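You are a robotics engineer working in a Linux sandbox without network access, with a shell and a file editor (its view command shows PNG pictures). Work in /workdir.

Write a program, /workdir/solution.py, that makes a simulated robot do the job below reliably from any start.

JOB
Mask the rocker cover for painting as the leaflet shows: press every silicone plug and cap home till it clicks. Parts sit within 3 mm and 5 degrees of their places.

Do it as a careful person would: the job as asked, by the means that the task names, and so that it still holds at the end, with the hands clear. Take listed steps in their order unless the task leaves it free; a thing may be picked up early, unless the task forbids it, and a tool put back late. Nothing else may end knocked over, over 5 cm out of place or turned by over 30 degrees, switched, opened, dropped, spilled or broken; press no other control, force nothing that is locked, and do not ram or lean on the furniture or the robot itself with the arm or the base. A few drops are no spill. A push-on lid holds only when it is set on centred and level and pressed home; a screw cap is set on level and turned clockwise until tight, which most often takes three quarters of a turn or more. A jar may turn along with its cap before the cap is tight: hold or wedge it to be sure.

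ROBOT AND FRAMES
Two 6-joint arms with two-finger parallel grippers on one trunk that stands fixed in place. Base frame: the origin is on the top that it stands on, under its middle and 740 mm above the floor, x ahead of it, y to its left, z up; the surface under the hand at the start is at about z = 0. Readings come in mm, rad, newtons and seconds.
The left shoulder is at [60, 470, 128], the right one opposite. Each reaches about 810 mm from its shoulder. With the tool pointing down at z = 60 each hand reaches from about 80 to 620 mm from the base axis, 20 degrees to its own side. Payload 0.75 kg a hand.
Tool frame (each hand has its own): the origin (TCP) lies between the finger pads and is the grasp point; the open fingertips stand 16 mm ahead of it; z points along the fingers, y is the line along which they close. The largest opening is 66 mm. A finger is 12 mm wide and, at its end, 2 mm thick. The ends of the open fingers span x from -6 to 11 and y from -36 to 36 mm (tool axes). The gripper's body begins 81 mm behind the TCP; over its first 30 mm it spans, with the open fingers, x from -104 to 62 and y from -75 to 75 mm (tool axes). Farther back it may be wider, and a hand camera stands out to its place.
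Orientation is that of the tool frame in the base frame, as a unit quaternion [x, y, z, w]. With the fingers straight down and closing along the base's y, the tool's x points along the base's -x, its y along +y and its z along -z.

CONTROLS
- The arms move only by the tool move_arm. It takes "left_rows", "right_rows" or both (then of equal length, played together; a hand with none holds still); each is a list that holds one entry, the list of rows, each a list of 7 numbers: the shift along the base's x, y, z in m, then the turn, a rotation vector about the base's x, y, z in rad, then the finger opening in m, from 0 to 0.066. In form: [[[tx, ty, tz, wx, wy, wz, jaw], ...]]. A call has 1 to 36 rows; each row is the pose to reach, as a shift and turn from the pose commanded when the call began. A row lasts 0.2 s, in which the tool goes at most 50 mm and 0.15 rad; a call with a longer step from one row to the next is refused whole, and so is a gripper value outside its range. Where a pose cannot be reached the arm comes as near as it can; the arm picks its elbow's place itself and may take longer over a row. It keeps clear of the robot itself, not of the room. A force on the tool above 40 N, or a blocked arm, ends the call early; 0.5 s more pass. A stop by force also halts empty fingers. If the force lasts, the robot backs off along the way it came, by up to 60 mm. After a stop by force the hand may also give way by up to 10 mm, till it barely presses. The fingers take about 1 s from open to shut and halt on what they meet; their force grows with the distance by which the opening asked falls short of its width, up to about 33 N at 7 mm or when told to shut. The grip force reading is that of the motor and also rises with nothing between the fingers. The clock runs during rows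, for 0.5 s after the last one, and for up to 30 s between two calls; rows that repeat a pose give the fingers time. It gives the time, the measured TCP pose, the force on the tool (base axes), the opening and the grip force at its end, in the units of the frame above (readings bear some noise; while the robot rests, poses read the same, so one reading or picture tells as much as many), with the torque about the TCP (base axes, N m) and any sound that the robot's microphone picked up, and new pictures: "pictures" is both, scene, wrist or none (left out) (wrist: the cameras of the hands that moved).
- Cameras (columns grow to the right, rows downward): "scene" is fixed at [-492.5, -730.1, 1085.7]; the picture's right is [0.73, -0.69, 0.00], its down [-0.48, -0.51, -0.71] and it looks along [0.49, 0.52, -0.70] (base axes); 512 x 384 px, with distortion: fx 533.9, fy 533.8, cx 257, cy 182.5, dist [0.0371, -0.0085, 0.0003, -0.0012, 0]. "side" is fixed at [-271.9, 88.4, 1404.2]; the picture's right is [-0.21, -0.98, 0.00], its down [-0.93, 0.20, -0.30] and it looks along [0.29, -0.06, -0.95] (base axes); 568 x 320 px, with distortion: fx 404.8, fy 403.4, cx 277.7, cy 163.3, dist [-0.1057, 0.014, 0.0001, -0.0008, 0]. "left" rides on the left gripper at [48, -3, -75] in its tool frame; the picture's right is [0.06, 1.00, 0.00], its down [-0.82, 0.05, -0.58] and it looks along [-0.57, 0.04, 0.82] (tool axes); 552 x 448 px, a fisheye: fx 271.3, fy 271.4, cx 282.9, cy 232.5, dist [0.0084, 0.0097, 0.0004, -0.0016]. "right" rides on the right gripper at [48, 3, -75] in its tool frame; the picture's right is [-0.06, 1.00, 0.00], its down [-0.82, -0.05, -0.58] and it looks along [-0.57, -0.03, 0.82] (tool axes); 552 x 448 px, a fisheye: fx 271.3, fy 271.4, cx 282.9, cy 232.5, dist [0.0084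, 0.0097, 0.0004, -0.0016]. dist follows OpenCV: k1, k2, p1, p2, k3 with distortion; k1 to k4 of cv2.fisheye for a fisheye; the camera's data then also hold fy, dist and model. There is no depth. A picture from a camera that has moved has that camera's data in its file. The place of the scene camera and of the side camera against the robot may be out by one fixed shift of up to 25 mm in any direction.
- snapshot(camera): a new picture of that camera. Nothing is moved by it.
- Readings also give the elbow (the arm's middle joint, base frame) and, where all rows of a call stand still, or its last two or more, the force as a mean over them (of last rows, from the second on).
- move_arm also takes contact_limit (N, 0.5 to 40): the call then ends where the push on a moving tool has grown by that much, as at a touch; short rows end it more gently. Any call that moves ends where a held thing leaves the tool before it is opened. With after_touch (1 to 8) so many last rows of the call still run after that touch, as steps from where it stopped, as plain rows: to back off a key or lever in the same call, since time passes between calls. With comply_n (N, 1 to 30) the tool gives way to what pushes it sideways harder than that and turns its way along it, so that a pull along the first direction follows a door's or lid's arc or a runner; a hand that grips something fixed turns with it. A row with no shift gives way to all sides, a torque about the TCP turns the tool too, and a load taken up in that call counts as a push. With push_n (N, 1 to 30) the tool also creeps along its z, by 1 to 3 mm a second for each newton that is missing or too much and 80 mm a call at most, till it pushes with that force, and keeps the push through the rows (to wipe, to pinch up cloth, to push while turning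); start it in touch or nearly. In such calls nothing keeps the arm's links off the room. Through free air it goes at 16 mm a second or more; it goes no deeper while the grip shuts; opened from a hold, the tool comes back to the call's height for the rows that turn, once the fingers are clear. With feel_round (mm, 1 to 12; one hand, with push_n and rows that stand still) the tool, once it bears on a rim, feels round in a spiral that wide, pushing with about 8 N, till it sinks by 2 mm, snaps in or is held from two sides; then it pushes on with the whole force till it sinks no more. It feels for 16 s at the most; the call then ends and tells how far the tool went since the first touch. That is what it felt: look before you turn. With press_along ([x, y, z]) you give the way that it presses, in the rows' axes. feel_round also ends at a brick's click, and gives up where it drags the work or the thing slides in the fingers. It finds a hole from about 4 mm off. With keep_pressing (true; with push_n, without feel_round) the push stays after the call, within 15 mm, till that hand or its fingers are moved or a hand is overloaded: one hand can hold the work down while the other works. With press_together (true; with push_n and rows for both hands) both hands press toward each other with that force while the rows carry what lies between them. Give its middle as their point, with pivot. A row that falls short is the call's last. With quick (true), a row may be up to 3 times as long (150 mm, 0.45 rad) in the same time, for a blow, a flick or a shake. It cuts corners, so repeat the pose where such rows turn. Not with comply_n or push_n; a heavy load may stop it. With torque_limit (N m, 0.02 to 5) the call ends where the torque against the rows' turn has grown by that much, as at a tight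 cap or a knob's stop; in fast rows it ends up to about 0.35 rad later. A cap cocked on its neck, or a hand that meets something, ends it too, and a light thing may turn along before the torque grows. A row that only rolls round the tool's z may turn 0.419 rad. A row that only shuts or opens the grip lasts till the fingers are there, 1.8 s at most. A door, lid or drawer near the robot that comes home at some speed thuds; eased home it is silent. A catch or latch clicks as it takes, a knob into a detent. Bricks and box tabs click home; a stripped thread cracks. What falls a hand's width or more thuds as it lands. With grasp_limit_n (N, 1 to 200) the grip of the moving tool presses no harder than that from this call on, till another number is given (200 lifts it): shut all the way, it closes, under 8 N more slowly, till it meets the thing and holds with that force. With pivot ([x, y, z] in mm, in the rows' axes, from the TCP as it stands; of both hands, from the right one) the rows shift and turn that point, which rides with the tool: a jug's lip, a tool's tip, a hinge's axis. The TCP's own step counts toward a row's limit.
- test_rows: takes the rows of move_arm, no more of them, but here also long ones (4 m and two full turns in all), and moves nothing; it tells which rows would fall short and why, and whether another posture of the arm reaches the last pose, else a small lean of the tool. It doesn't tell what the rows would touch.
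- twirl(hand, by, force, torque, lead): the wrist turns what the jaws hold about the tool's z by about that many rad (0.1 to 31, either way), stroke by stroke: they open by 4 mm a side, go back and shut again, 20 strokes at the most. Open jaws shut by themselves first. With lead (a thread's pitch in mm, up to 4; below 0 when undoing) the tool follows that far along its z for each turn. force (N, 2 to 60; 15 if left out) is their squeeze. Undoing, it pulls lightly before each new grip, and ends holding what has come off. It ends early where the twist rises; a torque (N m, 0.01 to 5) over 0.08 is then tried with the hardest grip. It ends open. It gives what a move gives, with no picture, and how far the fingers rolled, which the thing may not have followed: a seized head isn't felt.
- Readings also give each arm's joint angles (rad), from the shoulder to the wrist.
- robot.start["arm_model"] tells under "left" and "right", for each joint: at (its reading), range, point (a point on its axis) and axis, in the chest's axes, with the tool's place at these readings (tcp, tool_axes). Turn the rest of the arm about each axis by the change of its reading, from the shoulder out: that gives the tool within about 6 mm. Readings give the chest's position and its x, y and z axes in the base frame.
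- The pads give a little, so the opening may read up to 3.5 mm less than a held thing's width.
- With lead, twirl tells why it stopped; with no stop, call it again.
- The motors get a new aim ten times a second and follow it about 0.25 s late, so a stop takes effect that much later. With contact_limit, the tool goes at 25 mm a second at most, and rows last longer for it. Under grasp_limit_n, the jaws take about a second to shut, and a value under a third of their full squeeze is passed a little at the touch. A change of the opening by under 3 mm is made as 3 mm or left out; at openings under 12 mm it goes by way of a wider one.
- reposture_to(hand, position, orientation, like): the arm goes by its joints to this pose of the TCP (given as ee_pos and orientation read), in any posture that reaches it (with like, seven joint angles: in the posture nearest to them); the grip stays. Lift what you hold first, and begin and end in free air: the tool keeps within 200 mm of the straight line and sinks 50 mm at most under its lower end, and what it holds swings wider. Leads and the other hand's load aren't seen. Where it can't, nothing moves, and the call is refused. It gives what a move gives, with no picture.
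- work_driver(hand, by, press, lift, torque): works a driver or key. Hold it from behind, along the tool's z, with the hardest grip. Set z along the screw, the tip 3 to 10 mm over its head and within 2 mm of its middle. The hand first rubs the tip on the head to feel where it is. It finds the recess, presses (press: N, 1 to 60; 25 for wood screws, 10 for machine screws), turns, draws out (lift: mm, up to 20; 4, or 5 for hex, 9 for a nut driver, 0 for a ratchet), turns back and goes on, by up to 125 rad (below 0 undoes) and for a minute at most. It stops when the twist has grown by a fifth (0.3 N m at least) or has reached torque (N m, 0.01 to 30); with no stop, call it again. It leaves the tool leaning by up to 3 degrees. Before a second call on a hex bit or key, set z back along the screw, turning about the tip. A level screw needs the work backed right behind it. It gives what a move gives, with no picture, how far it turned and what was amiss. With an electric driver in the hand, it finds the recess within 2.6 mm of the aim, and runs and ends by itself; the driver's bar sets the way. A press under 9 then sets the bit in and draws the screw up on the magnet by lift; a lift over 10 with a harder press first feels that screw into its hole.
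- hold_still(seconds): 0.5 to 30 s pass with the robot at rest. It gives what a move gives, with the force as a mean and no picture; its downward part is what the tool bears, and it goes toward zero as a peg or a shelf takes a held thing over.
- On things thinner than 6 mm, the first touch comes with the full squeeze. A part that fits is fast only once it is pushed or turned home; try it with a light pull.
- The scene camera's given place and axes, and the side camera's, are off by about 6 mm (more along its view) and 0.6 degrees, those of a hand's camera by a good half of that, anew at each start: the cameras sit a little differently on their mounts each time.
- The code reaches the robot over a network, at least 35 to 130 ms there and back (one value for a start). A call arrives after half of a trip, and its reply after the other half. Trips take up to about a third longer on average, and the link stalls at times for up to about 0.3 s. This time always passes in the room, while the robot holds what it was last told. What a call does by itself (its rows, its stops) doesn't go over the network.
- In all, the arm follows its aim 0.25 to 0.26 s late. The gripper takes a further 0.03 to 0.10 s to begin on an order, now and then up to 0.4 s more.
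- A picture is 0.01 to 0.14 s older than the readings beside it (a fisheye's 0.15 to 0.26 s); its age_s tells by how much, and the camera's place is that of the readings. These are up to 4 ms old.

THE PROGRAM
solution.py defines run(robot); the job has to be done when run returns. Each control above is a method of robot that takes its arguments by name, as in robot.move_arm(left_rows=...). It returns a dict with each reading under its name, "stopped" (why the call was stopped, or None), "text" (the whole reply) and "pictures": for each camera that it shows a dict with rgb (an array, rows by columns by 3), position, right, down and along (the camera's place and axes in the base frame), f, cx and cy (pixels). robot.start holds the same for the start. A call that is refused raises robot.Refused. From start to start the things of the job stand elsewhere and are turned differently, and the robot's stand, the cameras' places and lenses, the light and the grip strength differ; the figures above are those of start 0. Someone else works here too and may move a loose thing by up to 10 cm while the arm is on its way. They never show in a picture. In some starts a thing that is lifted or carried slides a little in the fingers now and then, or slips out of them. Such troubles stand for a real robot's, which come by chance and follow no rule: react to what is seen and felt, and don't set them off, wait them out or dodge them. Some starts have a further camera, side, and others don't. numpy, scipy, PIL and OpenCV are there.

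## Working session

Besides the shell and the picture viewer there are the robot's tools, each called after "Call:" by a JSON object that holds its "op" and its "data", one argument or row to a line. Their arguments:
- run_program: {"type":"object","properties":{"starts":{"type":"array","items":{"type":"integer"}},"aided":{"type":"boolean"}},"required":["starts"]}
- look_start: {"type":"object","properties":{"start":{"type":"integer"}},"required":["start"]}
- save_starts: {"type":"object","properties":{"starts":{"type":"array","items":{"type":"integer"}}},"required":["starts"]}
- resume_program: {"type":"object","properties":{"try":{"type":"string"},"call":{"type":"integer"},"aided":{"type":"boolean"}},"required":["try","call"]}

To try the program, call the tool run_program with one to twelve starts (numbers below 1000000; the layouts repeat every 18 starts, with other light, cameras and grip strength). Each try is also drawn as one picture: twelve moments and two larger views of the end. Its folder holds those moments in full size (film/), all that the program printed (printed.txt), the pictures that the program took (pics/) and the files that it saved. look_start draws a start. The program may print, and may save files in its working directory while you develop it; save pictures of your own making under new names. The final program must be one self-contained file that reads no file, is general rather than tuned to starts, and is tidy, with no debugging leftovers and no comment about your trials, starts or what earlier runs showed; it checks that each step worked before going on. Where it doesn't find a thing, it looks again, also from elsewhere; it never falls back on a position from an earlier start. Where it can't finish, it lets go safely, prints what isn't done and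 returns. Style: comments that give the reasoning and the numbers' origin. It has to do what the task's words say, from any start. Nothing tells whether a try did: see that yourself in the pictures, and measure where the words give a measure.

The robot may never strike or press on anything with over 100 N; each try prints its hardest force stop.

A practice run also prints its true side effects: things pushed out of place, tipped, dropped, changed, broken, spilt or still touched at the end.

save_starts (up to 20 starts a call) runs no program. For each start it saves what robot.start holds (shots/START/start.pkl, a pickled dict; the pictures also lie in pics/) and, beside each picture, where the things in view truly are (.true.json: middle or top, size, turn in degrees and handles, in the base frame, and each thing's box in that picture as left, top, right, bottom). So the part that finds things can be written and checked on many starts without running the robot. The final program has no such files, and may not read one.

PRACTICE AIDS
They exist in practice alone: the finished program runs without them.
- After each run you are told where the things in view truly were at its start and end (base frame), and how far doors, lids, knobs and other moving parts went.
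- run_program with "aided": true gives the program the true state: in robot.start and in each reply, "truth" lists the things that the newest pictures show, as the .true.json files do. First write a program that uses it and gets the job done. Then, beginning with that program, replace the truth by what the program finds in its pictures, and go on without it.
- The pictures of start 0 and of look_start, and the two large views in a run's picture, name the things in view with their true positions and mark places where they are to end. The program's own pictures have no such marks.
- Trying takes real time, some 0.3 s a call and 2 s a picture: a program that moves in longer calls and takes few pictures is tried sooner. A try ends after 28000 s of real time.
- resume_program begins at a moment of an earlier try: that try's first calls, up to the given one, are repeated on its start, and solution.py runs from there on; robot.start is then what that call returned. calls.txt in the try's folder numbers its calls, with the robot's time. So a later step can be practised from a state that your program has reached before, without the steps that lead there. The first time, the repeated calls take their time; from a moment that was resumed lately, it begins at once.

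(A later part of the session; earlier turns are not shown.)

```bash
cd /workdir; ls src dev runs | head -120; wc -l src/*.py; cat src/a_base.py src/b_kin.py
```

```text
dev:
ba0.py
ba1.py
ba2.py
ba7.pkl
ba7b.pkl
cov0.py
e1.py
e10.py
e11.py
e12.py
e13.py
e14.py
e2.py
e3.py
e4.py
e5.py
e6.py
e7.py
e8.py
e9.py
explib.py
fing0.py
fing1.py
fing2.py
fr0.py
geo.py
h1.py
k1.py
k2.py
k3.py
kin0.py
kin1.py
lib.py
mk.sh
mont.py
s1.py
s2.py
t1.py
truth.pkl
v7.pkl
w1.py
w10.py
w2.py
w3.py
w4.py
w5.py
w6.py
w7.py
w8.py
w9.py
xl.py

runs:
002_start7
003_start7
004_start7
005_start7
006_start7
007_start7
008_start7
009_start7
010_start7
011_start7
012_start7
013_start7
014_start7
015_start0
015_start10
015_start13
015_start3
016_start0
017_start18
018_start18
018_start20
018_start22
018_start25
018_start27
018_start31
018_start35

src:
a_base.py
b_kin.py
c_view.py
d_cover.py
e_arm.py
f_world.py
g_things.py
h_parts.py
i_look.py
k_job.py
  130 src/a_base.py
  148 src/b_kin.py
  180 src/c_view.py
  157 src/d_cover.py
   61 src/e_arm.py
  130 src/f_world.py
  105 src/g_things.py
  184 src/h_parts.py
   38 src/i_look.py
  168 src/k_job.py
 1301 total
import itertools
from dataclasses import dataclass
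from functools import cached_property

import cv2
import numpy as np
from scipy.spatial import cKDTree
from scipy.spatial.transform import Rotation

# ---------------------------------------------------------------------------
# The things of the job.  Lengths are in mm.  All places are given in the
# cover's frame: origin under its middle on the bench, x away from the robot,
# y to the left (toward the filler neck), z up.  The sizes were measured in
# calibrated close pictures.
# ---------------------------------------------------------------------------
UP = np.array([0.0, 0.0, 1.0])


@dataclass(frozen=True)
class Kind:
    """A sort of part, and the places on the cover that take it."""
    name: str
    cap: bool          # a cap goes over a pin, a plug into a bore
    length: float
    r_tip: float       # radius of the end that goes first
    r_top: float       # radius of the end that is pressed on
    chamfer: float     # of that top end
    hue: tuple         # range of its hue in degrees, and its least saturation
    tint: tuple        # weights of R, G, B that set its colour off from the bench
    r_fit: float       # radius of the bore or of the pin
    r_boss: float      # radius of the boss round the bore, or of the pad under the pin
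    z_boss: float      # height of that boss or pad
    z_mouth: float     # height at which part and place meet: the bore's rim, the pin's end
    z_home: float      # height of the part's tip once it is home
    places: tuple


YELLOW = Kind("yellow filler plug", False, 32, 14.0, 18.5, 0.5, (41, 68, 0.50), (0.3, 0.8, -1.5),
              16.0, 20.5, 55.5, 55.5, 44.0, ((-44, 120),))
RED = Kind("red well plug", False, 32, 10.0, 14.5, 0.5, (-20, 12, 0.45), (1.0, -1.6, 0.2),
           12.0, 16.5, 55.3, 55.3, 44.0, ((0, 80), (0, 0), (0, -80)))
BLUE = Kind("blue thread plug", False, 30, 3.8, 8.0, 0.5, (205, 240, 0.42), (-1.0, -0.3, 1.1),
            5.4, 10.0, 54.4, 54.4, 44.0, ((0, -132), (-48, -120), (-48, -40), (-48, 40)))
ORANGE = Kind("orange stub cap", True, 26, 9.0, 9.0, 1.5, (14, 40, 0.58), (1.2, -0.4, -1.6),
              5.55, 10.1, 46.4, 67.0, 47.0, ((48, -85), (48, -130)))
GREEN = Kind("green stud cap", True, 24, 6.0, 6.0, 1.2, (85, 155, 0.30), (-1.1, 1.5, -0.4),
             2.75, 7.1, 46.4, 64.0, 47.0, ((50, 122), (4, 134), (48, 45), (48, -35)))
KINDS = (YELLOW, RED, BLUE, ORANGE, GREEN)      # the order of the leaflet's steps 2 to 6
PLACES = [(kind, xy) for kind in KINDS for xy in kind.places]
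FLANGE = np.array([86.0, 170.0, 4.5])           # half width, half length, height
DECK = np.array([73.0, 157.0, 46.0])            # the same of the cover's raised body


# ---------------------------------------------------------------------------
# Small geometry
# ---------------------------------------------------------------------------
def unit(v):
    return v / (np.linalg.norm(v, axis=-1, keepdims=True) + 1e-12)


def turn(rotvec):
    return Rotation.from_rotvec(rotvec).as_matrix()


def turn_between(R_to, R_from):
    """Rotation vector, in the outer frame, that takes R_from to R_to."""
    return Rotation.from_matrix(R_to @ np.swapaxes(R_from, -1, -2)).as_rotvec()


def about(axis, angle):
    """Rotations by the given angles about the x (0), y (1) or z (2) axis."""
    c, s = np.cos(angle), np.sin(angle)
    i, j = (axis + 1) % 3, (axis + 2) % 3
    R = np.zeros(np.shape(angle) + (3, 3))
    R[..., axis, axis] = 1
    R[..., i, i] = R[..., j, j] = c
    R[..., j, i], R[..., i, j] = s, -s
    return R


def apply(R, v):
    return np.einsum("...ij,...j->...i", R, v)


def across(axis):
    """Two unit vectors square to the axis and to each other."""
    u = unit(np.cross(axis, np.eye(3)[np.argmin(np.abs(axis))]))
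    return u, np.cross(axis, u)


def corners(low, high):
    return np.array(list(itertools.product(*zip(low, high))), float)


def circle(centre, radius, count=16):
    a = np.arange(count) * 2 * np.pi / count
    return np.asarray(centre, float) + radius * np.c_[np.cos(a), np.sin(a), 0 * a]


def placed(points, R, p):
    """Points given in a moving frame, for one pose of it or for each of many."""
    return points @ np.swapaxes(R, -1, -2) + p[..., None, :]


def hand_axes(heading, lean):
    """Tool axes of a hand whose camera looks toward `heading`.  With no lean the
    fingers point straight down; a positive lean swings them toward the heading,
    which lowers the camera, and a negative one lowers the bracket opposite."""
    return about(2, heading) @ about(1, np.pi - lean)


def gauss_newton(residual, x, steps, delta=1e-4):
    """Least squares.  `residual` gives (values, their robust scales); a value
    beyond its scale counts ever less.  Returns x and its information matrix."""
    x = np.array(x, float)
    for _ in range(steps):
        r, scale = residual(x)
        jac = np.stack([(residual(x + e)[0] - r) / delta for e in np.eye(len(x)) * delta], 1)
        w = 1 / (1 + (r / scale) ** 2)
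        info = jac.T @ (jac * w[:, None])
        x -= np.linalg.solve(info + 1e-9 * np.eye(len(x)), jac.T @ (w * r))
    return x, info


def with_prior(values, scale, prior):
    """Joins measured residuals and prior ones, which are never discounted."""
    return (np.r_[values, prior],
            np.r_[np.broadcast_to(scale, len(values)), np.full(len(prior), np.inf)])


# ---------------------------------------------------------------------------
# Kinematics and their calibration
# ---------------------------------------------------------------------------
JOINTS = [0, 1, 3, 4, 5, 6]        # of the seven readings, the third is no joint
JOINT_AXES = (2, 1, 1, 2, 1, 2)    # with the arm straight up: z, y, y, z, y, z


class Linkage:
    """One arm as its motors read it, in the robot's base frame.  The angles are
    signed so that both arms have the same formulas."""

    def __init__(self, model, chest):
        R, t, axes, points = np.eye(3), np.array(chest, float), [], []
        for j in JOINTS:                                   # unwind the model to all zeros
            axis, point = unit(np.array(model["axis"][j])), np.array(model["point"][j])
            axes.append(R @ axis)
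            points.append(R @ point + t)
            back = turn(-model["at"][j] * axis)
            t, R = t + R @ (point - back @ point), R @ back
        self.sign = np.sign([a[k] for a, k in zip(axes, JOINT_AXES)])
        self.limits = np.sort(np.array(model["range"])[JOINTS] * self.sign[:, None], 1)
        self.shoulder = points[1]
        self.upper = (points[2] - points[1]) * [1, 0, 1]
        self.fore = points[4][2] - points[2][2]
        self.hand = (R @ model["tcp"] + t)[2] - points[4][2]

    def chain(self, th):
        """Tool axes, TCP, and each joint's axis and a point on it."""
        R, axes, frames = np.eye(3), [], []
        for j, k in enumerate(JOINT_AXES):
            R = R @ about(k, th[..., j])
            axes.append(R[..., k])
            frames.append(R)
        shoulder = np.broadcast_to(self.shoulder, axes[0].shape)
        elbow = shoulder + frames[1] @ self.upper
        wrist = elbow + frames[2][..., 2] * self.fore
        points = [shoulder, shoulder, elbow, wrist, wrist, wrist]
        return R, wrist + R[..., 2] * self.hand, np.stack(axes, -2), np.stack(points, -2)

    def pose(self, th):
        return self.chain(th)[:2]

    def jacobian(self, th, point=(0, 0, 0)):
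        """Shift (mm) of a point of the tool, and the tool's turn, per radian of each joint."""
        R, p, axes, points = self.chain(th)
        return np.r_[np.cross(axes, p + R @ np.array(point, float) - points).T, axes.T]

    def angles(self, R, p):
        """Joint angles for a pose, elbow up and wrist bent down; NaN beyond reach."""
        w = p - R[..., 2] * self.hand - self.shoulder
        upper, crank = np.linalg.norm(self.upper), np.arctan2(self.upper[0], self.upper[2])
        out = np.hypot(w[..., 0], w[..., 1])
        cos = (out ** 2 + w[..., 2] ** 2 - upper ** 2 - self.fore ** 2) / (2 * upper * self.fore)
        bend = np.arccos(np.where(np.abs(cos) < 1, cos, np.nan))
        th0 = np.arctan2(w[..., 1], w[..., 0])
        th1 = (np.arctan2(out, w[..., 2]) - crank
               - np.arctan2(self.fore * np.sin(bend), upper + self.fore * np.cos(bend)))
        th2 = bend + crank
        W = np.swapaxes(about(2, th0) @ about(1, th1 + th2), -1, -2) @ R
        return np.stack([th0, th1, th2, np.arctan2(W[..., 1, 2], W[..., 0, 2]),
                         np.arccos(np.clip(W[..., 2, 2], -1, 1)),
                         np.arctan2(W[..., 2, 1], -W[..., 2, 0])], -1)

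    def weight_torque(self, th):
        """Torque of the arm's own weight at each joint, N m, from rough link masses."""
        R, p, axes, points = self.chain(th)
        shoulder, elbow, wrist = points[..., 1, :], points[..., 2, :], points[..., 4, :]
        masses = ((0.8, 0.25 * shoulder + 0.75 * elbow, 2), (1.1, 0.5 * (elbow + wrist), 3),
                  (1.0, p + R @ np.array([-15.0, 0, -120]), 6))
        torque = np.zeros(th.shape)
        for kg, centre, joints in masses:
            moment = np.cross(centre[..., None, :] - points, -9.81e-3 * kg * UP)
            torque[..., :joints] += (moment * axes).sum(-1)[..., :joints]
        return torque


class Calibration:
    """Where the tool truly is, in the cover's frame, for given joint readings.

    The readings are degrees off, but in an orderly way: each joint has a zero
    error and bends under weight, and the arm's foot stands somewhere relative to
    the cover.  Every picture that shows the cover refines these numbers."""

    # Prior spreads: zero errors (rad), bending (rad per N m), the foot's turn (rad)
    # and shift (mm), and what the fingers' outline leaves open of the camera's mount.
    SPREAD = np.r_[[0.05] * 6, 1e-6, 0.002, 0.004, 0.015, 0.015, 1e-6,
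                   0.008, 0.008, 0.2, 200, 200, 4, [0.003] * 3, [0.3] * 3]
    # What this model cannot explain in one picture (play in the gears): rad, mm.
    SLACK = np.r_[[0.003] * 3, [0.6] * 3]

    def __init__(self, linkage):
        self.linkage = linkage
        self.x = np.zeros(len(self.SPREAD))
        self.mount = None          # the camera's axes and place in the tool frame
        self.sightings = []

    def tool(self, th, x=None):
        x = (self.x if x is None else x) * self.SPREAD
        R, p = self.linkage.pose(th + x[:6] + x[6:12] * self.linkage.weight_torque(th))
        foot = turn(x[12:15])
        return foot @ R, (p - self.linkage.shoulder) @ foot.T + self.linkage.shoulder + x[15:18]

    def shoulder(self):
        return self.linkage.shoulder + (self.x * self.SPREAD)[15:18]

    def elbow(self, th):
        return self.linkage.chain(th)[3][..., 2, :] - self.linkage.shoulder + self.shoulder()

    def elbow_back(self, th):
        """The upper arm's far end, from which the elbow joint is cranked forward."""
        th = th + (self.x * self.SPREAD)[:6]
        return self.shoulder() + (about(2, th[..., 0]) @ about(1, th[..., 1]))[..., 2] * self.linkage.upper[2]

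    def camera_in_tool(self, x=None):
        x = (self.x if x is None else x) * self.SPREAD
        return turn(x[18:21]) @ self.mount[0], self.mount[1] + x[21:24]

    def camera(self, th, x=None):
        (R, p), (Rm, pm) = self.tool(th, x), self.camera_in_tool(x)
        return R @ Rm, p + R @ pm

    def angles(self, R, p):
        """The joint readings at which the tool is truly at this pose."""
        x = self.x * self.SPREAD
        foot, shoulder = turn(x[12:15]), self.linkage.shoulder
        th = self.linkage.angles(foot.T @ R, (p - x[15:18] - shoulder) @ foot + shoulder) - x[:6]
        return th - x[6:12] * self.linkage.weight_torque(th)

    def stand_with(self, other):
        """Both arms stand on one base, so the other's foot is a first guess at this one's."""
        self.x[12:18] = other.x[12:18]
        arm_to_arm = self.linkage.shoulder - other.linkage.shoulder
        self.x[15:18] += (turn((other.x * self.SPREAD)[12:15]) @ arm_to_arm - arm_to_arm) / self.SPREAD[15:18]

    def add(self, th, R, p, covariance):
        whiten = np.linalg.cholesky(np.linalg.inv(covariance + np.diag(self.SLACK ** 2))).T
        self.sightings.append((th, R, p, whiten))
        th, R, p, whiten = map(np.array, zip(*self.sightings))

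        def residual(x):
            Rc, pc = self.camera(th, x)
            return with_prior(apply(whiten, np.c_[turn_between(Rc, R), pc - p]).ravel(), 4.0, x)

        if len(self.sightings) == 1:       # the first one tells where the cover is at all
            self.x[15:17] += (p[0] - self.camera(th[0])[1])[:2] / self.SPREAD[15:17]
        self.x = gauss_newton(residual, self.x, 8 if len(th) < 8 else 2)[0]
```

```bash
cd /workdir; cat src/c_view.py src/d_cover.py
```

```text
# ---------------------------------------------------------------------------
# Pictures of the hand cameras
# ---------------------------------------------------------------------------
# One finger in the tool frame, with y counted outward from its tip's inner face.
# The three sharp edges of its outline, each with the dark side on its right:
FINGER_EDGES = np.array([[[16.9, 21.9, -28.5], [8.4, 3.4, 13.9]],
                         [[5.0, 0.0, 17.5], [-1.2, -0.1, 17.2]],
                         [[-3.5, 0.4, 13.4], [-23.3, 5.9, -40.7]]])
# Its two convex pieces, the wedge and the knuckle behind it:
FINGER_PIECES = (np.array([[7.4, 0, 17.6], [-3.3, 0, 17.3], [7.7, 1.9, 17.5], [18, 24.2, -33.6],
                           [16, 6.8, -35], [-27, 6.9, -51], [-27, 8, -57], [10, 30, -57]]),
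                 np.array([[16, 6.8, -35], [18, 24.2, -33.6], [24, 6.6, -42], [27, 7, -50],
                           [27, 24, -44], [28, 24, -54], [18, 8, -66], [18, 26, -66],
                           [-20, 7, -56], [-20, 7, -72]]))
GREY, WARM = (1 / 3, 1 / 3, 1 / 3), (1.0, 1.0, -2.0)


def both_fingers(points, jaw):
    shifted = points + [0, jaw / 2, 0]
    return shifted, shifted * [1, -1, 1]


class View:
    """A fisheye picture with the pose (R, p) from which it was taken."""

    def __init__(self, picture, th, jaw, gains=1.0):
        self.rgb, self.gains = picture["rgb"], gains
        self.slack = 1.2           # mm by which its pose may be off
        self.contours = {}
        self.focal = np.array([picture["f"], picture["fy"]])
        self.centre = np.array([picture["cx"], picture["cy"]])
        self.dist = np.r_[np.array(picture["dist"])[::-1], 1.0]
        self.th, self.jaw = th, jaw
        self.R, self.p = np.eye(3), np.zeros(3)
        self.hidden = np.zeros(self.rgb.shape[:2], np.uint8)

    @cached_property
    def smooth(self):
        return cv2.GaussianBlur((self.rgb * self.gains).astype(np.float32), (0, 0), 0.7)

    @cached_property
    def warmth(self):
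        """Red less blue, over the brightness; NaN where hidden.  In any light the bench
        has about 0.08 more than the grey and white things, and the boards 0.17."""
        warmth = (self.smooth[..., 0] - self.smooth[..., 2]) / (self.smooth.sum(2) + 10)
        return np.where(self.hidden, np.nan, np.clip(warmth, -0.1, 0.3)).astype(np.float32)

    @cached_property
    def colours(self):
        """For each pixel, 1 + the number of the kind whose colour it has, else 0.  Orange
        in bright light pales to the boards' saturation, but is far richer in red."""
        hue, saturation, value = cv2.split(cv2.cvtColor(np.maximum(self.smooth, 0), cv2.COLOR_RGB2HSV))
        hue, chroma = (hue + 60) % 360 - 60, saturation * value
        colours = np.zeros(hue.shape, np.uint8)
        for k, kind in enumerate(KINDS):
            low, high, least = kind.hue
            colours[(hue > low) & (hue < high) & ((saturation > least) | (chroma > 120)) & (chroma > 25)] = k + 1
        return colours * (1 - self.hidden)

    def contour(self, kind):
        """Rays to the outlines of this kind's colour, and outward directions at them."""
        if kind not in self.contours:
            mask = cv2.morphologyEx((self.colours == KINDS.index(kind) + 1).astype(np.uint8),
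                                    cv2.MORPH_OPEN, np.ones((3, 3), np.uint8))
            outlines = cv2.findContours(mask, cv2.RETR_EXTERNAL, cv2.CHAIN_APPROX_NONE)[0]
            pixels = np.concatenate([np.zeros((1, 2), int)] + [o[:, 0] for o in outlines])[:30000]
            blurred = cv2.GaussianBlur(mask.astype(np.float32), (0, 0), 1.3)
            normals = -unit(np.stack([cv2.Sobel(blurred, -1, *d)[pixels[:, 1], pixels[:, 0]] for d in ((1, 0), (0, 1))], 1))
            pixels, strength = self.find_edges(pixels + 0.5 * normals, normals, kind.tint, 2.5)
            pixels, normals = pixels[strength > 6], normals[strength > 6]
            rays = self.rays(pixels) @ self.R
            self.contours[kind] = rays, unit(self.rays(pixels + normals) @ self.R - rays)
        return [v @ self.R.T for v in self.contours[kind]]

    def project(self, points, R=None, p=None):
        c = (points - (self.p if p is None else p)) @ (self.R if R is None else R)
        r = np.hypot(c[..., 0], c[..., 1]) + 1e-9
        angle = np.arctan2(r, c[..., 2])
        bent = angle * np.polyval(self.dist, angle ** 2)
        return self.centre + self.focal * c[..., :2] * (bent / r)[..., None]

    def rays(self, pixels):
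        xy = (pixels - self.centre) / self.focal
        bent = np.linalg.norm(xy, axis=-1) + 1e-9
        angle = bent
        for _ in range(5):
            angle = bent / np.polyval(self.dist, angle ** 2)
        c = np.concatenate([xy * (np.sin(angle) / bent)[..., None], np.cos(angle)[..., None]], -1)
        return c @ self.R.T

    def on_plane(self, pixels, z):
        rays = self.rays(pixels)
        return self.p + rays * ((z - self.p[2]) / np.minimum(rays[..., 2], -1e-3))[..., None]

    def sample(self, image, pixels, outside=0):
        at = pixels.astype(np.float32)
        flat = at.ndim == 2
        at = at[:, None] if flat else at
        how = cv2.INTER_NEAREST if image.dtype == np.uint8 else cv2.INTER_CUBIC
        values = cv2.remap(image, at[..., 0], at[..., 1], how, borderValue=outside)
        return values[:, 0] if flat else values

    def shows(self, points):
        return self.sample(self.hidden, self.project(points), 1) == 0

    def paint(self, mask, points, R=None, p=None):
        """Fills the outline of a convex body; its edges are cut up, as the lens bends them."""
        a, b = np.triu_indices(len(points), 1)
        t = np.linspace(0, 1, 5)[:, None, None]
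        pixels = self.project((points[a] * t + points[b] * (1 - t)).reshape(-1, 3), R, p)
        cv2.fillConvexPoly(mask, cv2.convexHull(np.round(pixels).astype(np.int32)), 1)

    def hide_fingers(self, mount):
        rows, cols = np.indices(self.hidden.shape)
        mask = (np.hypot(cols - self.centre[0], rows - self.centre[1]) > 295).astype(np.uint8)
        for piece in FINGER_PIECES:
            for finger in both_fingers(piece, self.jaw):
                self.paint(mask, finger, *mount)
        self.hidden = cv2.dilate(mask, np.ones((3, 3), np.uint8))

    def edge_normals(self, points, outward, along, R=None, p=None):
        """Pixels of points on edges, and unit normals that point to the edges' outer side."""
        pixels = self.project(points, R, p)
        t = self.project(points + 0.01 * along, R, p) - pixels
        normals = unit(np.c_[-t[:, 1], t[:, 0]])
        side = ((self.project(points + 0.01 * outward, R, p) - pixels) * normals).sum(1)
        return pixels, normals * np.where(side < 0, -1, 1)[:, None]

    def find_edges(self, pixels, normals, tints, reach):
        """Along each normal, where the tinted picture falls most steeply (to a
        fraction of a pixel), and by how much per pixel: zero if hidden or absent."""
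        s = np.arange(-reach - 1, reach + 1.01, 0.5)
        line = pixels[:, None] + normals[:, None] * s[:, None]
        profile = (self.sample(self.smooth, line) * np.asarray(tints)[..., None, :]).sum(-1)
        fall = profile[:, :-2] - profile[:, 2:]
        k = (fall[:, 1:-1] * (1 - 0.3 * (s[2:-2] / reach) ** 2)).argmax(1) + 1
        i = np.arange(len(k))
        a, b, c = fall[i, k - 1], fall[i, k], fall[i, k + 1]
        offset = s[k + 1] + 0.5 * np.clip((a - c) / (2 * (a - 2 * b + c) - 1e-6), -1, 1)
        covered = self.sample(self.hidden, line, 1) * (np.abs(s - offset[:, None]) <= 1.5)
        seen = ~covered.any(1) & (b >= 0.97 * np.maximum(a, c))
        return pixels + normals * offset[:, None], np.where(seen, np.maximum(b, 0), 0)

    def best_shift(self, pixels, normals, tints, reach):
        """The common shift of all these edges that fits the picture best."""
        steps = np.arange(-reach, reach + 0.1, 1.5)
        shifts = np.stack(np.meshgrid(steps, steps), -1).reshape(-1, 2)
        at = pixels[:, None] + shifts
        fall = self.sample(self.smooth, at - normals[:, None]) - self.sample(self.smooth, at + normals[:, None])
        fall = (fall * np.asarray(tints)[..., None, :]).sum(-1) * (1 - self.sample(self.hidden, at, 1))
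        score = np.tanh(fall / 25).sum(0) * (1 - 0.15 * (shifts ** 2).sum(1) / reach ** 2)
        return shifts[score.argmax()]


def fit_mount(views, R, p):
    """The camera's true pose in the tool frame, from the outline of the fingers,
    starting at the stated pose, which is some 3 mm and 0.3 degrees off."""
    t = np.linspace(0, 1, 12)[:, None, None]
    points = (FINGER_EDGES[:, 0] * t + FINGER_EDGES[:, 1] * (1 - t)).reshape(-1, 3)
    along = np.tile(FINGER_EDGES[:, 1] - FINGER_EDGES[:, 0], (12, 1))
    outward = np.tile([[1.0, 0.5, 0.5], [0, -1, 1], [-1, -1, 0]], (12, 1))
    along, outward = (np.r_[v, v * [1, -1, 1]] for v in (along, outward))
    spread = np.r_[[0.004] * 3, [3.0] * 3]
    x = np.zeros(6)
    for reach in (26, 16, 8, 4, 2):
        found = []
        for view in views:
            edge = np.concatenate(both_fingers(points, view.jaw))
            pixels, normals = view.edge_normals(edge, outward, along, turn(x[:3]) @ R, p + x[3:])
            target, strength = view.find_edges(pixels, normals, -np.array(GREY), reach)
            found.append((view, edge, target, normals * (strength > 10)[:, None]))

        def residual(x):
            off = [((v.project(e, turn(x[:3]) @ R, p + x[3:]) - t) * n).sum(1) for v, e, t, n in found]
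            return with_prior(np.concatenate(off), 0.25 * reach, x / spread)

        x = gauss_newton(residual, x, 3, 1e-5)[0]
    return turn(x[:3]) @ R, p + x[3:]


# ---------------------------------------------------------------------------
# Finding the cover, and so the camera's own true pose
# ---------------------------------------------------------------------------
def dark_bores(view):
    """Outlines of dark ellipses that have a bright, colourless rim."""
    grey = view.smooth.mean(2)
    found = []
    for level in range(30, 200, 10):
        contours = cv2.findContours((grey < level).astype(np.uint8), cv2.RETR_LIST, cv2.CHAIN_APPROX_NONE)[0]
        for contour in contours:
            if not 12 <= len(contour) < 400 or cv2.contourArea(contour, True) > 0:
                continue
            centre, (a, b), _ = cv2.fitEllipse(contour)
            if not (a > 0.3 * b and abs(cv2.contourArea(contour) / (np.pi * a * b / 4 + 1e-6) - 1) < 0.08):
                continue
            outline = contour[:, 0].astype(float)
            out = unit(outline - centre)
            rim = view.sample(view.smooth, outline + out * max(2, 0.08 * b))
            contrast = np.percentile(rim.mean(1), 20) / (view.sample(grey, outline - 1.5 * out).mean() + 5)
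            if contrast > 1.3 and rim[:, 0].mean() < 1.3 * rim[:, 2].mean():
                found.append((contrast, np.array(centre), outline + 0.5 * out))
    kept = []
    for _, centre, outline in sorted(found, key=lambda f: -f[0]):
        if all(np.linalg.norm(centre - c) > len(o) / 12 + 3 for c, o in kept):
            kept.append((centre, outline))
    return [outline for _, outline in kept]


def search_cover(view):
    """Matches the pattern of the open bores, wherever the cover lies.  Only the
    view's height and tilt must be roughly right.  Sets its pose; says if it could."""
    bores = [(kind, xy) for kind, xy in PLACES if not kind.cap]
    model = np.array([complex(*xy) for _, xy in bores])
    centres, radii = [], []
    for outline in dark_bores(view):
        if view.rays(outline)[:, 2].max() < -0.25:
            flat = view.on_plane(outline, 55.0)
            centres.append((flat.max(0) + flat.min(0)) / 2)
            radii.append(np.linalg.norm(flat - centres[-1], axis=1).mean())
    if len(centres) < 5:
        return False
    centres = np.array(centres)
    seen = centres[:, 0] + 1j * centres[:, 1]
    alike = np.abs(np.log(np.array(radii)[:, None] / [kind.r_fit for kind, _ in bores])) < 0.4
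    best, pairs = 0, []
    for (i, a), (j, b) in itertools.combinations(np.argwhere(alike), 2):
        if i == j or a == b:
            continue
        similarity = (seen[i] - seen[j]) / (model[a] - model[b])
        if abs(np.log(abs(similarity))) < 0.25:
            miss = np.abs(seen[:, None] - seen[i] - similarity * (model - model[a])) + 1e3 * ~alike
            score = np.maximum(0, 1 - miss.min(0) / 18).sum()
            if score > best:
                best, angle = score, np.angle(similarity)
                pairs = [(miss[:, m].argmin(), m) for m in range(len(model)) if miss[:, m].min() < 18]
    if len(pairs) < 5:
        return False
    i, m = np.array(pairs).T
    points = np.c_[model[m].real, model[m].imag, np.full(len(m), 55.0)]
    pixels = view.project(centres[i])
    R = about(2, -angle) @ view.R
    p = about(2, -angle) @ (view.p - centres[i].mean(0)) + points.mean(0)

    def residual(x):
        off = view.project(points, turn(x[:3]) @ R, p + x[3:]) - pixels
        return with_prior(off.ravel(), 2.0, x / np.r_[[0.1] * 3, [30] * 3])

    x = gauss_newton(residual, np.zeros(6), 10, 1e-5)[0]
    if (np.abs(residual(x)[0][:-6]).reshape(-1, 2).max(1) < 1.5).sum() < 5:
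        return False
    view.R, view.p = turn(x[:3]) @ R, p + x[3:]
    return True


def cover_edges(eye, filled):
    """Points on the cover's edges that can be seen from `eye`, each with its outward
    and along directions and the tint that falls across it.  `filled` holds the
    places that have a part on them."""
    edges, posts = [], []

    def add(points, outward, along, tint):
        edges.append(np.broadcast_arrays(points, outward, along, np.array(tint, float)))

    def ring(centre, radius, count, tint):
        a = np.arange(count) * 2 * np.pi / count
        out = np.c_[np.cos(a), np.sin(a), 0 * a]
        add(centre + radius * out, out, np.cross(UP, out), tint)

    for kind, xy in PLACES:
        foot = np.r_[xy, 0.0]
        count = 24 if kind.r_boss > 12 else 12
        ring(foot + kind.z_boss * UP, kind.r_boss, count, GREY)
        posts.append((*xy, kind.r_boss - 0.5, kind.z_boss - 0.5))
        if (kind, xy) in filled:
            posts.append((*xy, kind.r_top + 1.5, kind.z_home + kind.length + 4))
        elif not kind.cap:
            ring(foot + kind.z_boss * UP, kind.r_fit, count, -np.array(GREY))
        else:
            toward = (eye - foot) * [1, 1, 0]
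            facing = np.arctan2(toward[1], toward[0])
            graze = np.arccos(min(1, kind.r_fit / np.linalg.norm(toward)))
            heights = np.linspace(kind.z_boss + 4, kind.z_mouth - 3, 4)[:, None]
            for a in (facing - graze, facing + graze):
                out = np.array([np.cos(a), np.sin(a), 0])
                add(foot + kind.r_fit * out + heights * UP, out, UP, WARM)
            posts.append((*xy, kind.r_fit - 0.5, kind.z_mouth))
    for axis, side in itertools.product((0, 1), (-1, 1)):
        out, along = side * np.eye(3)[axis], np.eye(3)[1 - axis]
        if eye @ out > DECK[axis]:                      # else the body may hide the flange
            t = np.linspace(-1, 1, 12)[:, None] * (FLANGE[1 - axis] - 25)
            z = FLANGE[2] if eye @ out < FLANGE[axis] else 0.0
            add(out * FLANGE[axis] + t * along + z * UP, out, along, -0.6 * np.array(WARM))
    points, outward, along, tints = (np.concatenate(e) for e in zip(*edges))

    posts, sight = np.array(posts), eye - points
    offset = posts[None, :, :2] - points[:, None, :2]
    t = (offset * sight[:, None, :2]).sum(-1) / ((sight[:, :2] ** 2).sum(-1)[:, None] + 1e-9)
    t_top = (posts[:, 3] - points[:, 2:]) / np.maximum(sight[:, 2:], 1e-6)
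    gap = np.linalg.norm(offset - np.clip(t, 0, np.clip(t_top, 0, 1))[..., None] * sight[:, None, :2], axis=-1)
    seen = ~((gap < posts[:, 2]) & (t_top > 0)).any(1)
    seen &= (unit(sight)[:, 2] > 0.2) | (along[:, 2] > 0.5)      # no rims seen edge on
    return points[seen], outward[seen], along[seen], tints[seen]


def track_cover(view, filled, spread=(0.012, 2.5), reach=12):
    """Corrects the view's pose by the cover's edges.  `spread` tells how far off
    (rad, mm) it may be.  Returns the covariance of what the edges alone tell, or
    None, leaving the pose as it was, if too few of them fit."""
    points, outward, along, tints = cover_edges(view.p, filled)
    pixels, normals = view.edge_normals(points, outward, along)
    use = (view.sample(view.hidden, pixels, 1) == 0) if len(points) else []
    if np.sum(use) < 30:
        return None
    points, outward, along, tints = points[use], outward[use], along[use], tints[use]
    shift = view.best_shift(pixels[use], normals[use], tints, reach)
    R, p, x = view.R, view.p, np.zeros(6)
    spread = np.repeat(spread, 3)
    noise = 0.6                          # pixels; neighbouring points err together, so more than seen
    for search in (4, 3, 2, 2):
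        pixels, normals = view.edge_normals(points, outward, along, turn(x[:3]) @ R, p + x[3:])
        target, strength = view.find_edges(pixels + shift, normals, tints, search)
        weight = np.where(strength > 4, np.minimum(1, strength / 12), 0) / noise
        shift = 0

        def residual(x):
            off = ((view.project(points, turn(x[:3]) @ R, p + x[3:]) - target) * normals).sum(1)
            return with_prior(off * weight, 0.25 * search / noise, x / spread)

        x, info = gauss_newton(residual, x, 3, 1e-5)
    fitting = (weight > 0) & (np.abs(residual(x)[0][:-6]) < 0.7 * weight)
    view.cover_fit = (int(fitting.sum()), len(points))
    if fitting.sum() < max(25, 0.5 * len(points)):
        return None
    view.R, view.p = turn(x[:3]) @ R, p + x[3:]
    return np.linalg.inv(info - np.diag(0.99 / spread ** 2))
```

```bash
cd /workdir; cat src/e_arm.py src/f_world.py src/g_things.py
```

```text
# ---------------------------------------------------------------------------
# Moving an arm
# ---------------------------------------------------------------------------
# Friction keeps each joint this far (rad) behind its aim, whichever way it turns.
BAND = np.array([2.5, 17.0, 8.0, 3.0, 4.0, 2.0]) * 1e-3
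JAW_OPEN = 66.0


class Arm:
    """Moves one arm along paths of joint readings.  Every move leads each joint by
    its friction and ends by taking that lead back, so that the arm stops where it
    should, doesn't creep, and needs no record of what it was told before."""

    def __init__(self, robot, side):
        self.robot, self.side = robot, side
        self.linkage = Linkage(robot.start["arm_model"][side], robot.start["chest position"])
        self.calibration = Calibration(self.linkage)
        self.read(robot.start)
        self.jaw_aim = JAW_OPEN
        self.wall_y = np.inf

    def read(self, reply):
        self.reply = reply
        self.th = np.array(reply[f"{self.side}_joint angles"])[JOINTS] * self.linkage.sign
        self.jaw = reply[f"{self.side}_grip_width"]
        self.force = np.array(reply[f"{self.side}_ft_force"])

    def pose(self):
        return self.calibration.tool(self.th)

    def cut_up(self, path, step):
        """Points along the path, at most `step` mm and step / 300 rad apart."""
        fine = np.concatenate([np.linspace(a, b, 12, endpoint=False) for a, b in zip(path, path[1:])] + [path[-1:]])
        R, p = self.linkage.pose(fine)
        way = np.maximum(np.linalg.norm(np.diff(p, axis=0), axis=1),
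                         300 * np.linalg.norm(turn_between(R[1:], R[:-1]), axis=1))
        way = np.r_[0, np.cumsum(way + 1e-6)]
        at = np.linspace(0, way[-1], int(way[-1] / step) + 2)
        return np.stack([np.interp(at, way, joint) for joint in fine.T], 1)

    def play(self, aims, origin=None, **options):
        """Sends joint aims as rows, 20 to a call so that no call turns by over 180 degrees."""
        origin = self.th if origin is None else origin
        picture = options.pop("pictures", None)
        for k in range(0, len(aims), 20):
            chunk = np.array(aims[k:k + 20])
            (R0, p0), (R, p) = self.linkage.pose(origin), self.linkage.pose(chunk)
            rows = np.c_[(p - p0) / 1000, turn_between(R, R0), np.full(len(p), self.jaw_aim / 1000)]
            if picture and k + 20 >= len(aims):
                options["pictures"] = picture
            self.read(self.robot.move_arm(**{f"{self.side}_rows": [rows.tolist()]}, **options))
            if self.reply["stopped"] or "out of reach" in self.reply["text"]:
                return False
            origin = chunk[-1]
        return True

    def move(self, path, step=30.0, hold=2, **options):
        path = self.cut_up(np.vstack([self.th, path]), step)
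        aims = path[1:] + BAND * np.clip(np.diff(path, axis=0) * len(path) / 1.5e-3, -1, 1)
        if not self.play([*aims, *[aims[-1]] * hold, path[-1]], **options):
            raise Trouble(f"the {self.side} arm was held up: {self.reply['stopped'] or 'out of reach'}")
# ---------------------------------------------------------------------------
# Room to move.  The cover and the boards slide at a few newtons, too little for
# a force stop, so every motion is checked against a map beforehand.
# ---------------------------------------------------------------------------
# The hand behind the fingers as boxes in the tool frame, from side pictures and from
# the data sheet: camera (two), finger rail, bracket opposite the camera (two), wrist.
HAND_BOXES = (((20, -13, -98), (53, 13, -72)), ((20, -13, -98), (63, 13, -82)),
              ((-16, -76, -104), (16, 76, -75)),
              ((-106, -24, -140), (-20, 24, -97)), ((-85, -22, -97), (-60, 22, -87)),
              ((-35, -28, -225), (25, 28, -104)))
# A finger's cross-sections: z, then from x to x and from y to y (outward from its tip).
FINGER_SECTIONS = np.array([[17.5, -3.5, 7.5, 0, 2.2], [-35, -22, 18, 5, 25],
                            [-48, -27, 28, 6.5, 27], [-75, -22, 20, 6.5, 30]])
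ARM_RADIUS = 30.0


def box_surface(low, high, spacing):
    axes = [np.linspace(a, b, int(np.ceil((b - a) / spacing)) + 1) for a, b in zip(low, high)]
    grid = np.stack(np.meshgrid(*axes), -1).reshape(-1, 3)
    return grid[((grid == low) | (grid == high)).any(1)]


def finger_surface():
    """Points on one finger, dense at its tip, where the obstacles are small."""
    points = []
    for z in (17.5, 15, 12, 8, 3, -3, -10, -18, -26, -35, -48, -62):
        x0, x1, y0, y1 = (np.interp(-z, -FINGER_SECTIONS[:, 0], c) for c in FINGER_SECTIONS.T[1:])
        ring = box_surface((x0, y0, z), (x1, y1, z), 2.8 + 0.15 * (17.5 - z))
        points.append(ring[np.isin(ring[:, 0], (x0, x1)) | np.isin(ring[:, 1], (y0, y1))])
    return np.concatenate(points)


HAND_POINTS = np.concatenate([box_surface(low, high, 15) for low, high in HAND_BOXES])
FINGER_POINTS = finger_surface()


class Terrain:
    """The height of whatever stands on the bench, on a grid of 1 mm.  What is clear
    on such a map is also clear all the way up, so the hands come and go from above."""
    CORNER, CELLS = np.array([-480, -700]), np.array([1000, 1400])

    def __init__(self, solids):
        height = np.zeros(self.CELLS[::-1], np.float32)
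        for points in sorted(solids, key=lambda s: s[:, 2].max()):
            outline = cv2.convexHull(np.round(points[:, :2] - self.CORNER).astype(np.int32))
            cv2.fillConvexPoly(height, outline, float(points[:, 2].max()))
        self.maps = {0: height}

    def height(self, points, margin=0):
        """The greatest height within `margin` mm of each point."""
        if margin not in self.maps:
            radius = min(margin, 4)
            disc = cv2.getStructuringElement(cv2.MORPH_ELLIPSE, (2 * radius + 1,) * 2)
            self.maps[margin] = cv2.dilate(self.maps[0], disc, iterations=margin // radius)
        cells = np.clip((points[..., :2] - self.CORNER + 0.5).astype(int), 0, self.CELLS - 1)
        return self.maps[margin][cells[..., 1], cells[..., 0]]

    def gap(self, points, margin):
        return (points[..., 2] - self.height(points, margin)).min(-1)

    def finger_gap(self, R, p, jaw, margin):
        return self.gap(placed(np.concatenate(both_fingers(FINGER_POINTS, jaw)), R, p), margin)

    def hand_gap(self, R, p):
        return self.gap(placed(HAND_POINTS, R, p), 12)

    def travel_gap(self, arm, th):
        """Room under the whole arm beyond what a quick move needs: it strays by up
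        to 15 mm, and a held part stands out up to 30 mm from the fingertips."""
        R, p = arm.calibration.tool(th)
        hand = np.concatenate([HAND_POINTS[::4], *both_fingers(FINGER_POINTS[::8], JAW_OPEN)])
        tips = placed(np.array([[x, y, 16.0] for x in (-8, 12) for y in (-25, 0, 25)]), R, p)
        t = np.linspace(0, 1, 8)[:, None]
        forearm = arm.calibration.elbow(th)[..., None, :] * t + (p - R[..., 2] * arm.linkage.hand)[..., None, :] * (1 - t)
        return np.minimum.reduce([self.gap(placed(hand, R, p), 28) - 15, self.gap(tips, 28) - 45,
                                  self.gap(forearm, 44) - ARM_RADIUS - 15])


def arm_solids(arm, th):
    """The hand and the links of an arm that is in the other's way."""
    R, p = arm.calibration.tool(th)
    fingers = np.concatenate(both_fingers(FINGER_POINTS, JAW_OPEN))
    solids = [placed(points, R, p) for points in [fingers] + [corners(*box) for box in HAND_BOXES]]
    joints = (p - R[:, 2] * arm.linkage.hand, arm.calibration.elbow(th), arm.calibration.shoulder())
    for a, b in zip(joints, joints[1:]):
        solids.append(np.r_[circle(a, ARM_RADIUS), circle(b, ARM_RADIUS)] + ARM_RADIUS * UP)
    return solids


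def strain(arm, th):
    """How awkward postures are: 0 for easy ones, infinite for those that won't do.
    Near a straight wrist or elbow, small errors of the aim swing the joints widely.
    The robot keeps its first joint within 1.34 rad of straight ahead on the inner side.
    An arm that folds up leans back, and its elbow (33 mm thick) may meet the side wall."""
    limits = arm.linkage.limits
    room = np.minimum(th - limits[:, 0], limits[:, 1] - th).min(-1) - 0.08
    wrist, elbow = th[..., 4] - 0.22, th[..., 2] - 0.5
    inward = 4 * (1.315 + np.sign(arm.linkage.shoulder[1]) * th[..., 0])
    wall = (arm.wall_y - 33 - 14 - arm.calibration.elbow_back(th)[..., 1]) / 60
    margins = (room, wrist, elbow, inward, wall)
    with np.errstate(invalid="ignore"):
        cost = sum(np.maximum(0, 1 - margin / 0.35) ** 2 for margin in margins)
        return np.where(np.minimum.reduce(margins) > 0, cost, np.inf)


def way_up(arm, terrain, R, p):
    """Joint angles from this pose straight up to where the arm may travel, or None."""
    th = arm.calibration.angles(R, p + np.arange(0, 200, 10.0)[:, None] * UP)
    reached = np.logical_and.accumulate(np.isfinite(strain(arm, th)))
    free = np.flatnonzero(terrain.travel_gap(arm, th[reached]) > 2) if reached[0] else []
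    return th[:free[0] + 1] if len(free) else None


def route(arm, terrain, start, goal):
    """A clear path between two postures, straight in the joints or by way of a third."""
    t = np.linspace(0, 1, 20)[1:-1, None]
    least = min(0, terrain.travel_gap(arm, np.array([start, goal])).min() - 3)
    random = np.random.default_rng(0)
    for spread in (0, 0.1, 0.2, 0.3, 0.5, 0.5, 0.7):
        noise = random.normal(0, spread, (60 if spread else 1, 6)) * [1, 1, 1, 0.7, 1, 1.5]
        vias = (start + goal) / 2 + noise - [0, spread, 0, 0, 0, 0]      # leaning back lifts the hand
        vias = vias[np.isfinite(strain(arm, vias))][:, None]
        if len(vias):
            paths = np.concatenate([start + t * (vias - start), vias, vias + t * (goal - vias)], 1)
            paths = paths[np.isfinite(strain(arm, paths[:, 3:])).all(1)]
            clear = paths[terrain.travel_gap(arm, paths).min(1) >= least]
            if len(clear):
                length = np.linalg.norm(np.diff(arm.linkage.pose(clear)[1], axis=1), axis=-1).sum(1)
                return np.array([clear[length.argmin(), len(t)], goal])
    return None
# ---------------------------------------------------------------------------
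# The big things on the bench: their shapes, and how they are found
# ---------------------------------------------------------------------------
def edge_line(a, b, outward, count):
    return np.c_[np.linspace(a, b, count), np.tile(outward, (count, 1))]


def edge_frame(x, y, z):
    """The four upper edges of a plate with these half sizes, short of its corners."""
    return np.concatenate([edge_line((s * x, 8 - y, z), (s * x, y - 8, z), (s, 0, 0), 7) for s in (-1, 1)]
                          + [edge_line((8 - x, s * y, z), (x - 8, s * y, z), (0, s, 0), 7) for s in (-1, 1)])


class Thing:
    """Something that stands flat on the bench.  `solids` are convex bodies in its own
    frame; `edges` are points of its outline with their outward directions, and
    `contrast` is by how much it is warmer in colour than what lies beyond them."""

    def __init__(self, solids, edges, contrast, xy, plate=True):
        self.shapes, self.edges, self.contrast, self.plate = solids, edges, contrast, plate
        self.p, self.yaw = np.r_[xy, 0.0], 0.0
        self.found = False

    @property
    def R(self):
        return about(2, self.yaw)

    def solids(self):
        return [placed(shape, self.R, self.p) for shape in self.shapes]

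    def match(self, views, p, yaw, width):
        """For each pose, how well the outline shows in the views, and how much of it is in sight."""
        points = placed(self.edges[:, :3], about(2, yaw), p)
        outward = self.edges[:, 3:] @ about(2, -yaw)
        score = seen = 0
        for view in views:
            at = points.copy()
            if self.plate:         # a side that faces the camera ends at the bench
                at[..., 2] *= ((view.p - points) * outward).sum(-1) < 0
            aside = outward * (width + 1.7 * np.linalg.norm(view.p - self.p) / view.focal[0])      # the blur
            inner, outer = (view.sample(view.warmth, view.project(q), np.nan) for q in (at - aside, at + aside))
            fall = np.clip((inner - outer) / self.contrast, -0.5, 1)
            score = score + np.nansum(fall - 0.35, 1)
            seen = seen + np.isfinite(fall).sum(1)
        return score, seen

    def locate(self, views, span, swing):
        """Searches `span` mm and `swing` rad round its last pose, from coarse to fine."""
        radius = np.linalg.norm(self.edges[:, :2], axis=1).max()
        best, span = np.r_[self.p[:2], self.yaw], np.r_[span, swing * radius]
        for step in (9.0, 3.0, 1.0):
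            grid = np.meshgrid(*[np.arange(-(s // step), s // step + 1) * step for s in span])
            poses = best + np.stack(grid, -1).reshape(-1, 3) / [1, 1, radius]
            score, seen = self.match(views, poses * [1, 1, 0], poses[:, 2], 0.7 * step)
            best, span = poses[score.argmax()], np.minimum(span, 1.4 * step)
        self.quality = (score.max(), seen[score.argmax()])
        if score.max() < max(4, 0.15 * seen[score.argmax()]):
            return False
        self.p, self.yaw, self.found = best * [1, 1, 0], best[2], True
        return True


def make_cover():
    solids = [corners(-FLANGE * [1, 1, 0], FLANGE), corners(-DECK * [1, 1, 0], DECK)]
    solids += [circle((*xy, kind.z_mouth), kind.r_fit if kind.cap else kind.r_boss) for kind, xy in PLACES]
    return Thing(solids, edge_frame(*FLANGE), -0.1, (0, 0))


def make_board(half_x, half_y, holders, z_holders, xy):
    """A 12 mm board with rings or pins (x, y, radius) that may hold parts."""
    solids = [corners((-half_x, -half_y, 0), (half_x, half_y, 12))]
    solids += [circle((x, y, z_holders), r) for x, y, r in holders]
    return Thing(solids, edge_frame(half_x, half_y, 12), 0.07, xy)


def make_boards():
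    """They are first looked for beside the cover's two ends."""
    rings = [(62, y, 8.5) for y in (-54, -18, 18, 54)] + [(5, 38, 15), (5, -32, 15), (-58, -32, 15), (-58, 38, 19)]
    pins = [(x, y, r) for x, r in ((55, 2.7), (5, 2.7), (-50, 5.5)) for y in (-27.5, 27.5)]
    return [make_board(90, 75, rings, 19, (0, 280)), make_board(85, 60, pins, 21, (0, -265))]


# The leaflet is an A3 card that leans back on a stand; its origin is the middle of its lower edge.
LEAFLET_FACE = np.array([[0, -210, 0], [0, 210, 0], [134, 210, 265], [134, -210, 265.0]])


def leaflet_steps(x, half_width):
    slope = LEAFLET_FACE[2, 0] / LEAFLET_FACE[2, 2]
    return [corners((x + slope * z, -half_width, 0), (200, half_width, z + 9)) for z in range(0, 265, 9)]


def make_leaflet():
    a, b, c, d = LEAFLET_FACE
    edges = np.concatenate([edge_line(0.97 * a, 0.97 * b, (-1, 0, 0), 15),
                            edge_line(0.95 * a + 0.05 * d, 0.5 * (a + d), (0, -1, 0), 5),
                            edge_line(0.95 * b + 0.05 * c, 0.5 * (b + c), (0, 1, 0), 5)])
    return Thing(leaflet_steps(-3, 218), edges, -0.06, (160, 0), plate=False)


def make_corner(xy):
    """The corner of the room, in which the bench stands."""
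    solids = [corners((0, -1400, 0), (200, 200, 2000)), corners((-1000, 0, 0), (200, 200, 2000))]
    edges = np.concatenate([edge_line((0, -250, 0), (0, -30, 0), (-1, 0, 0), 12),
                            edge_line((-480, 0, 0), (-30, 0, 0), (0, -1, 0), 24)])
    return Thing(solids, edges, -0.05, xy, plate=False)
```

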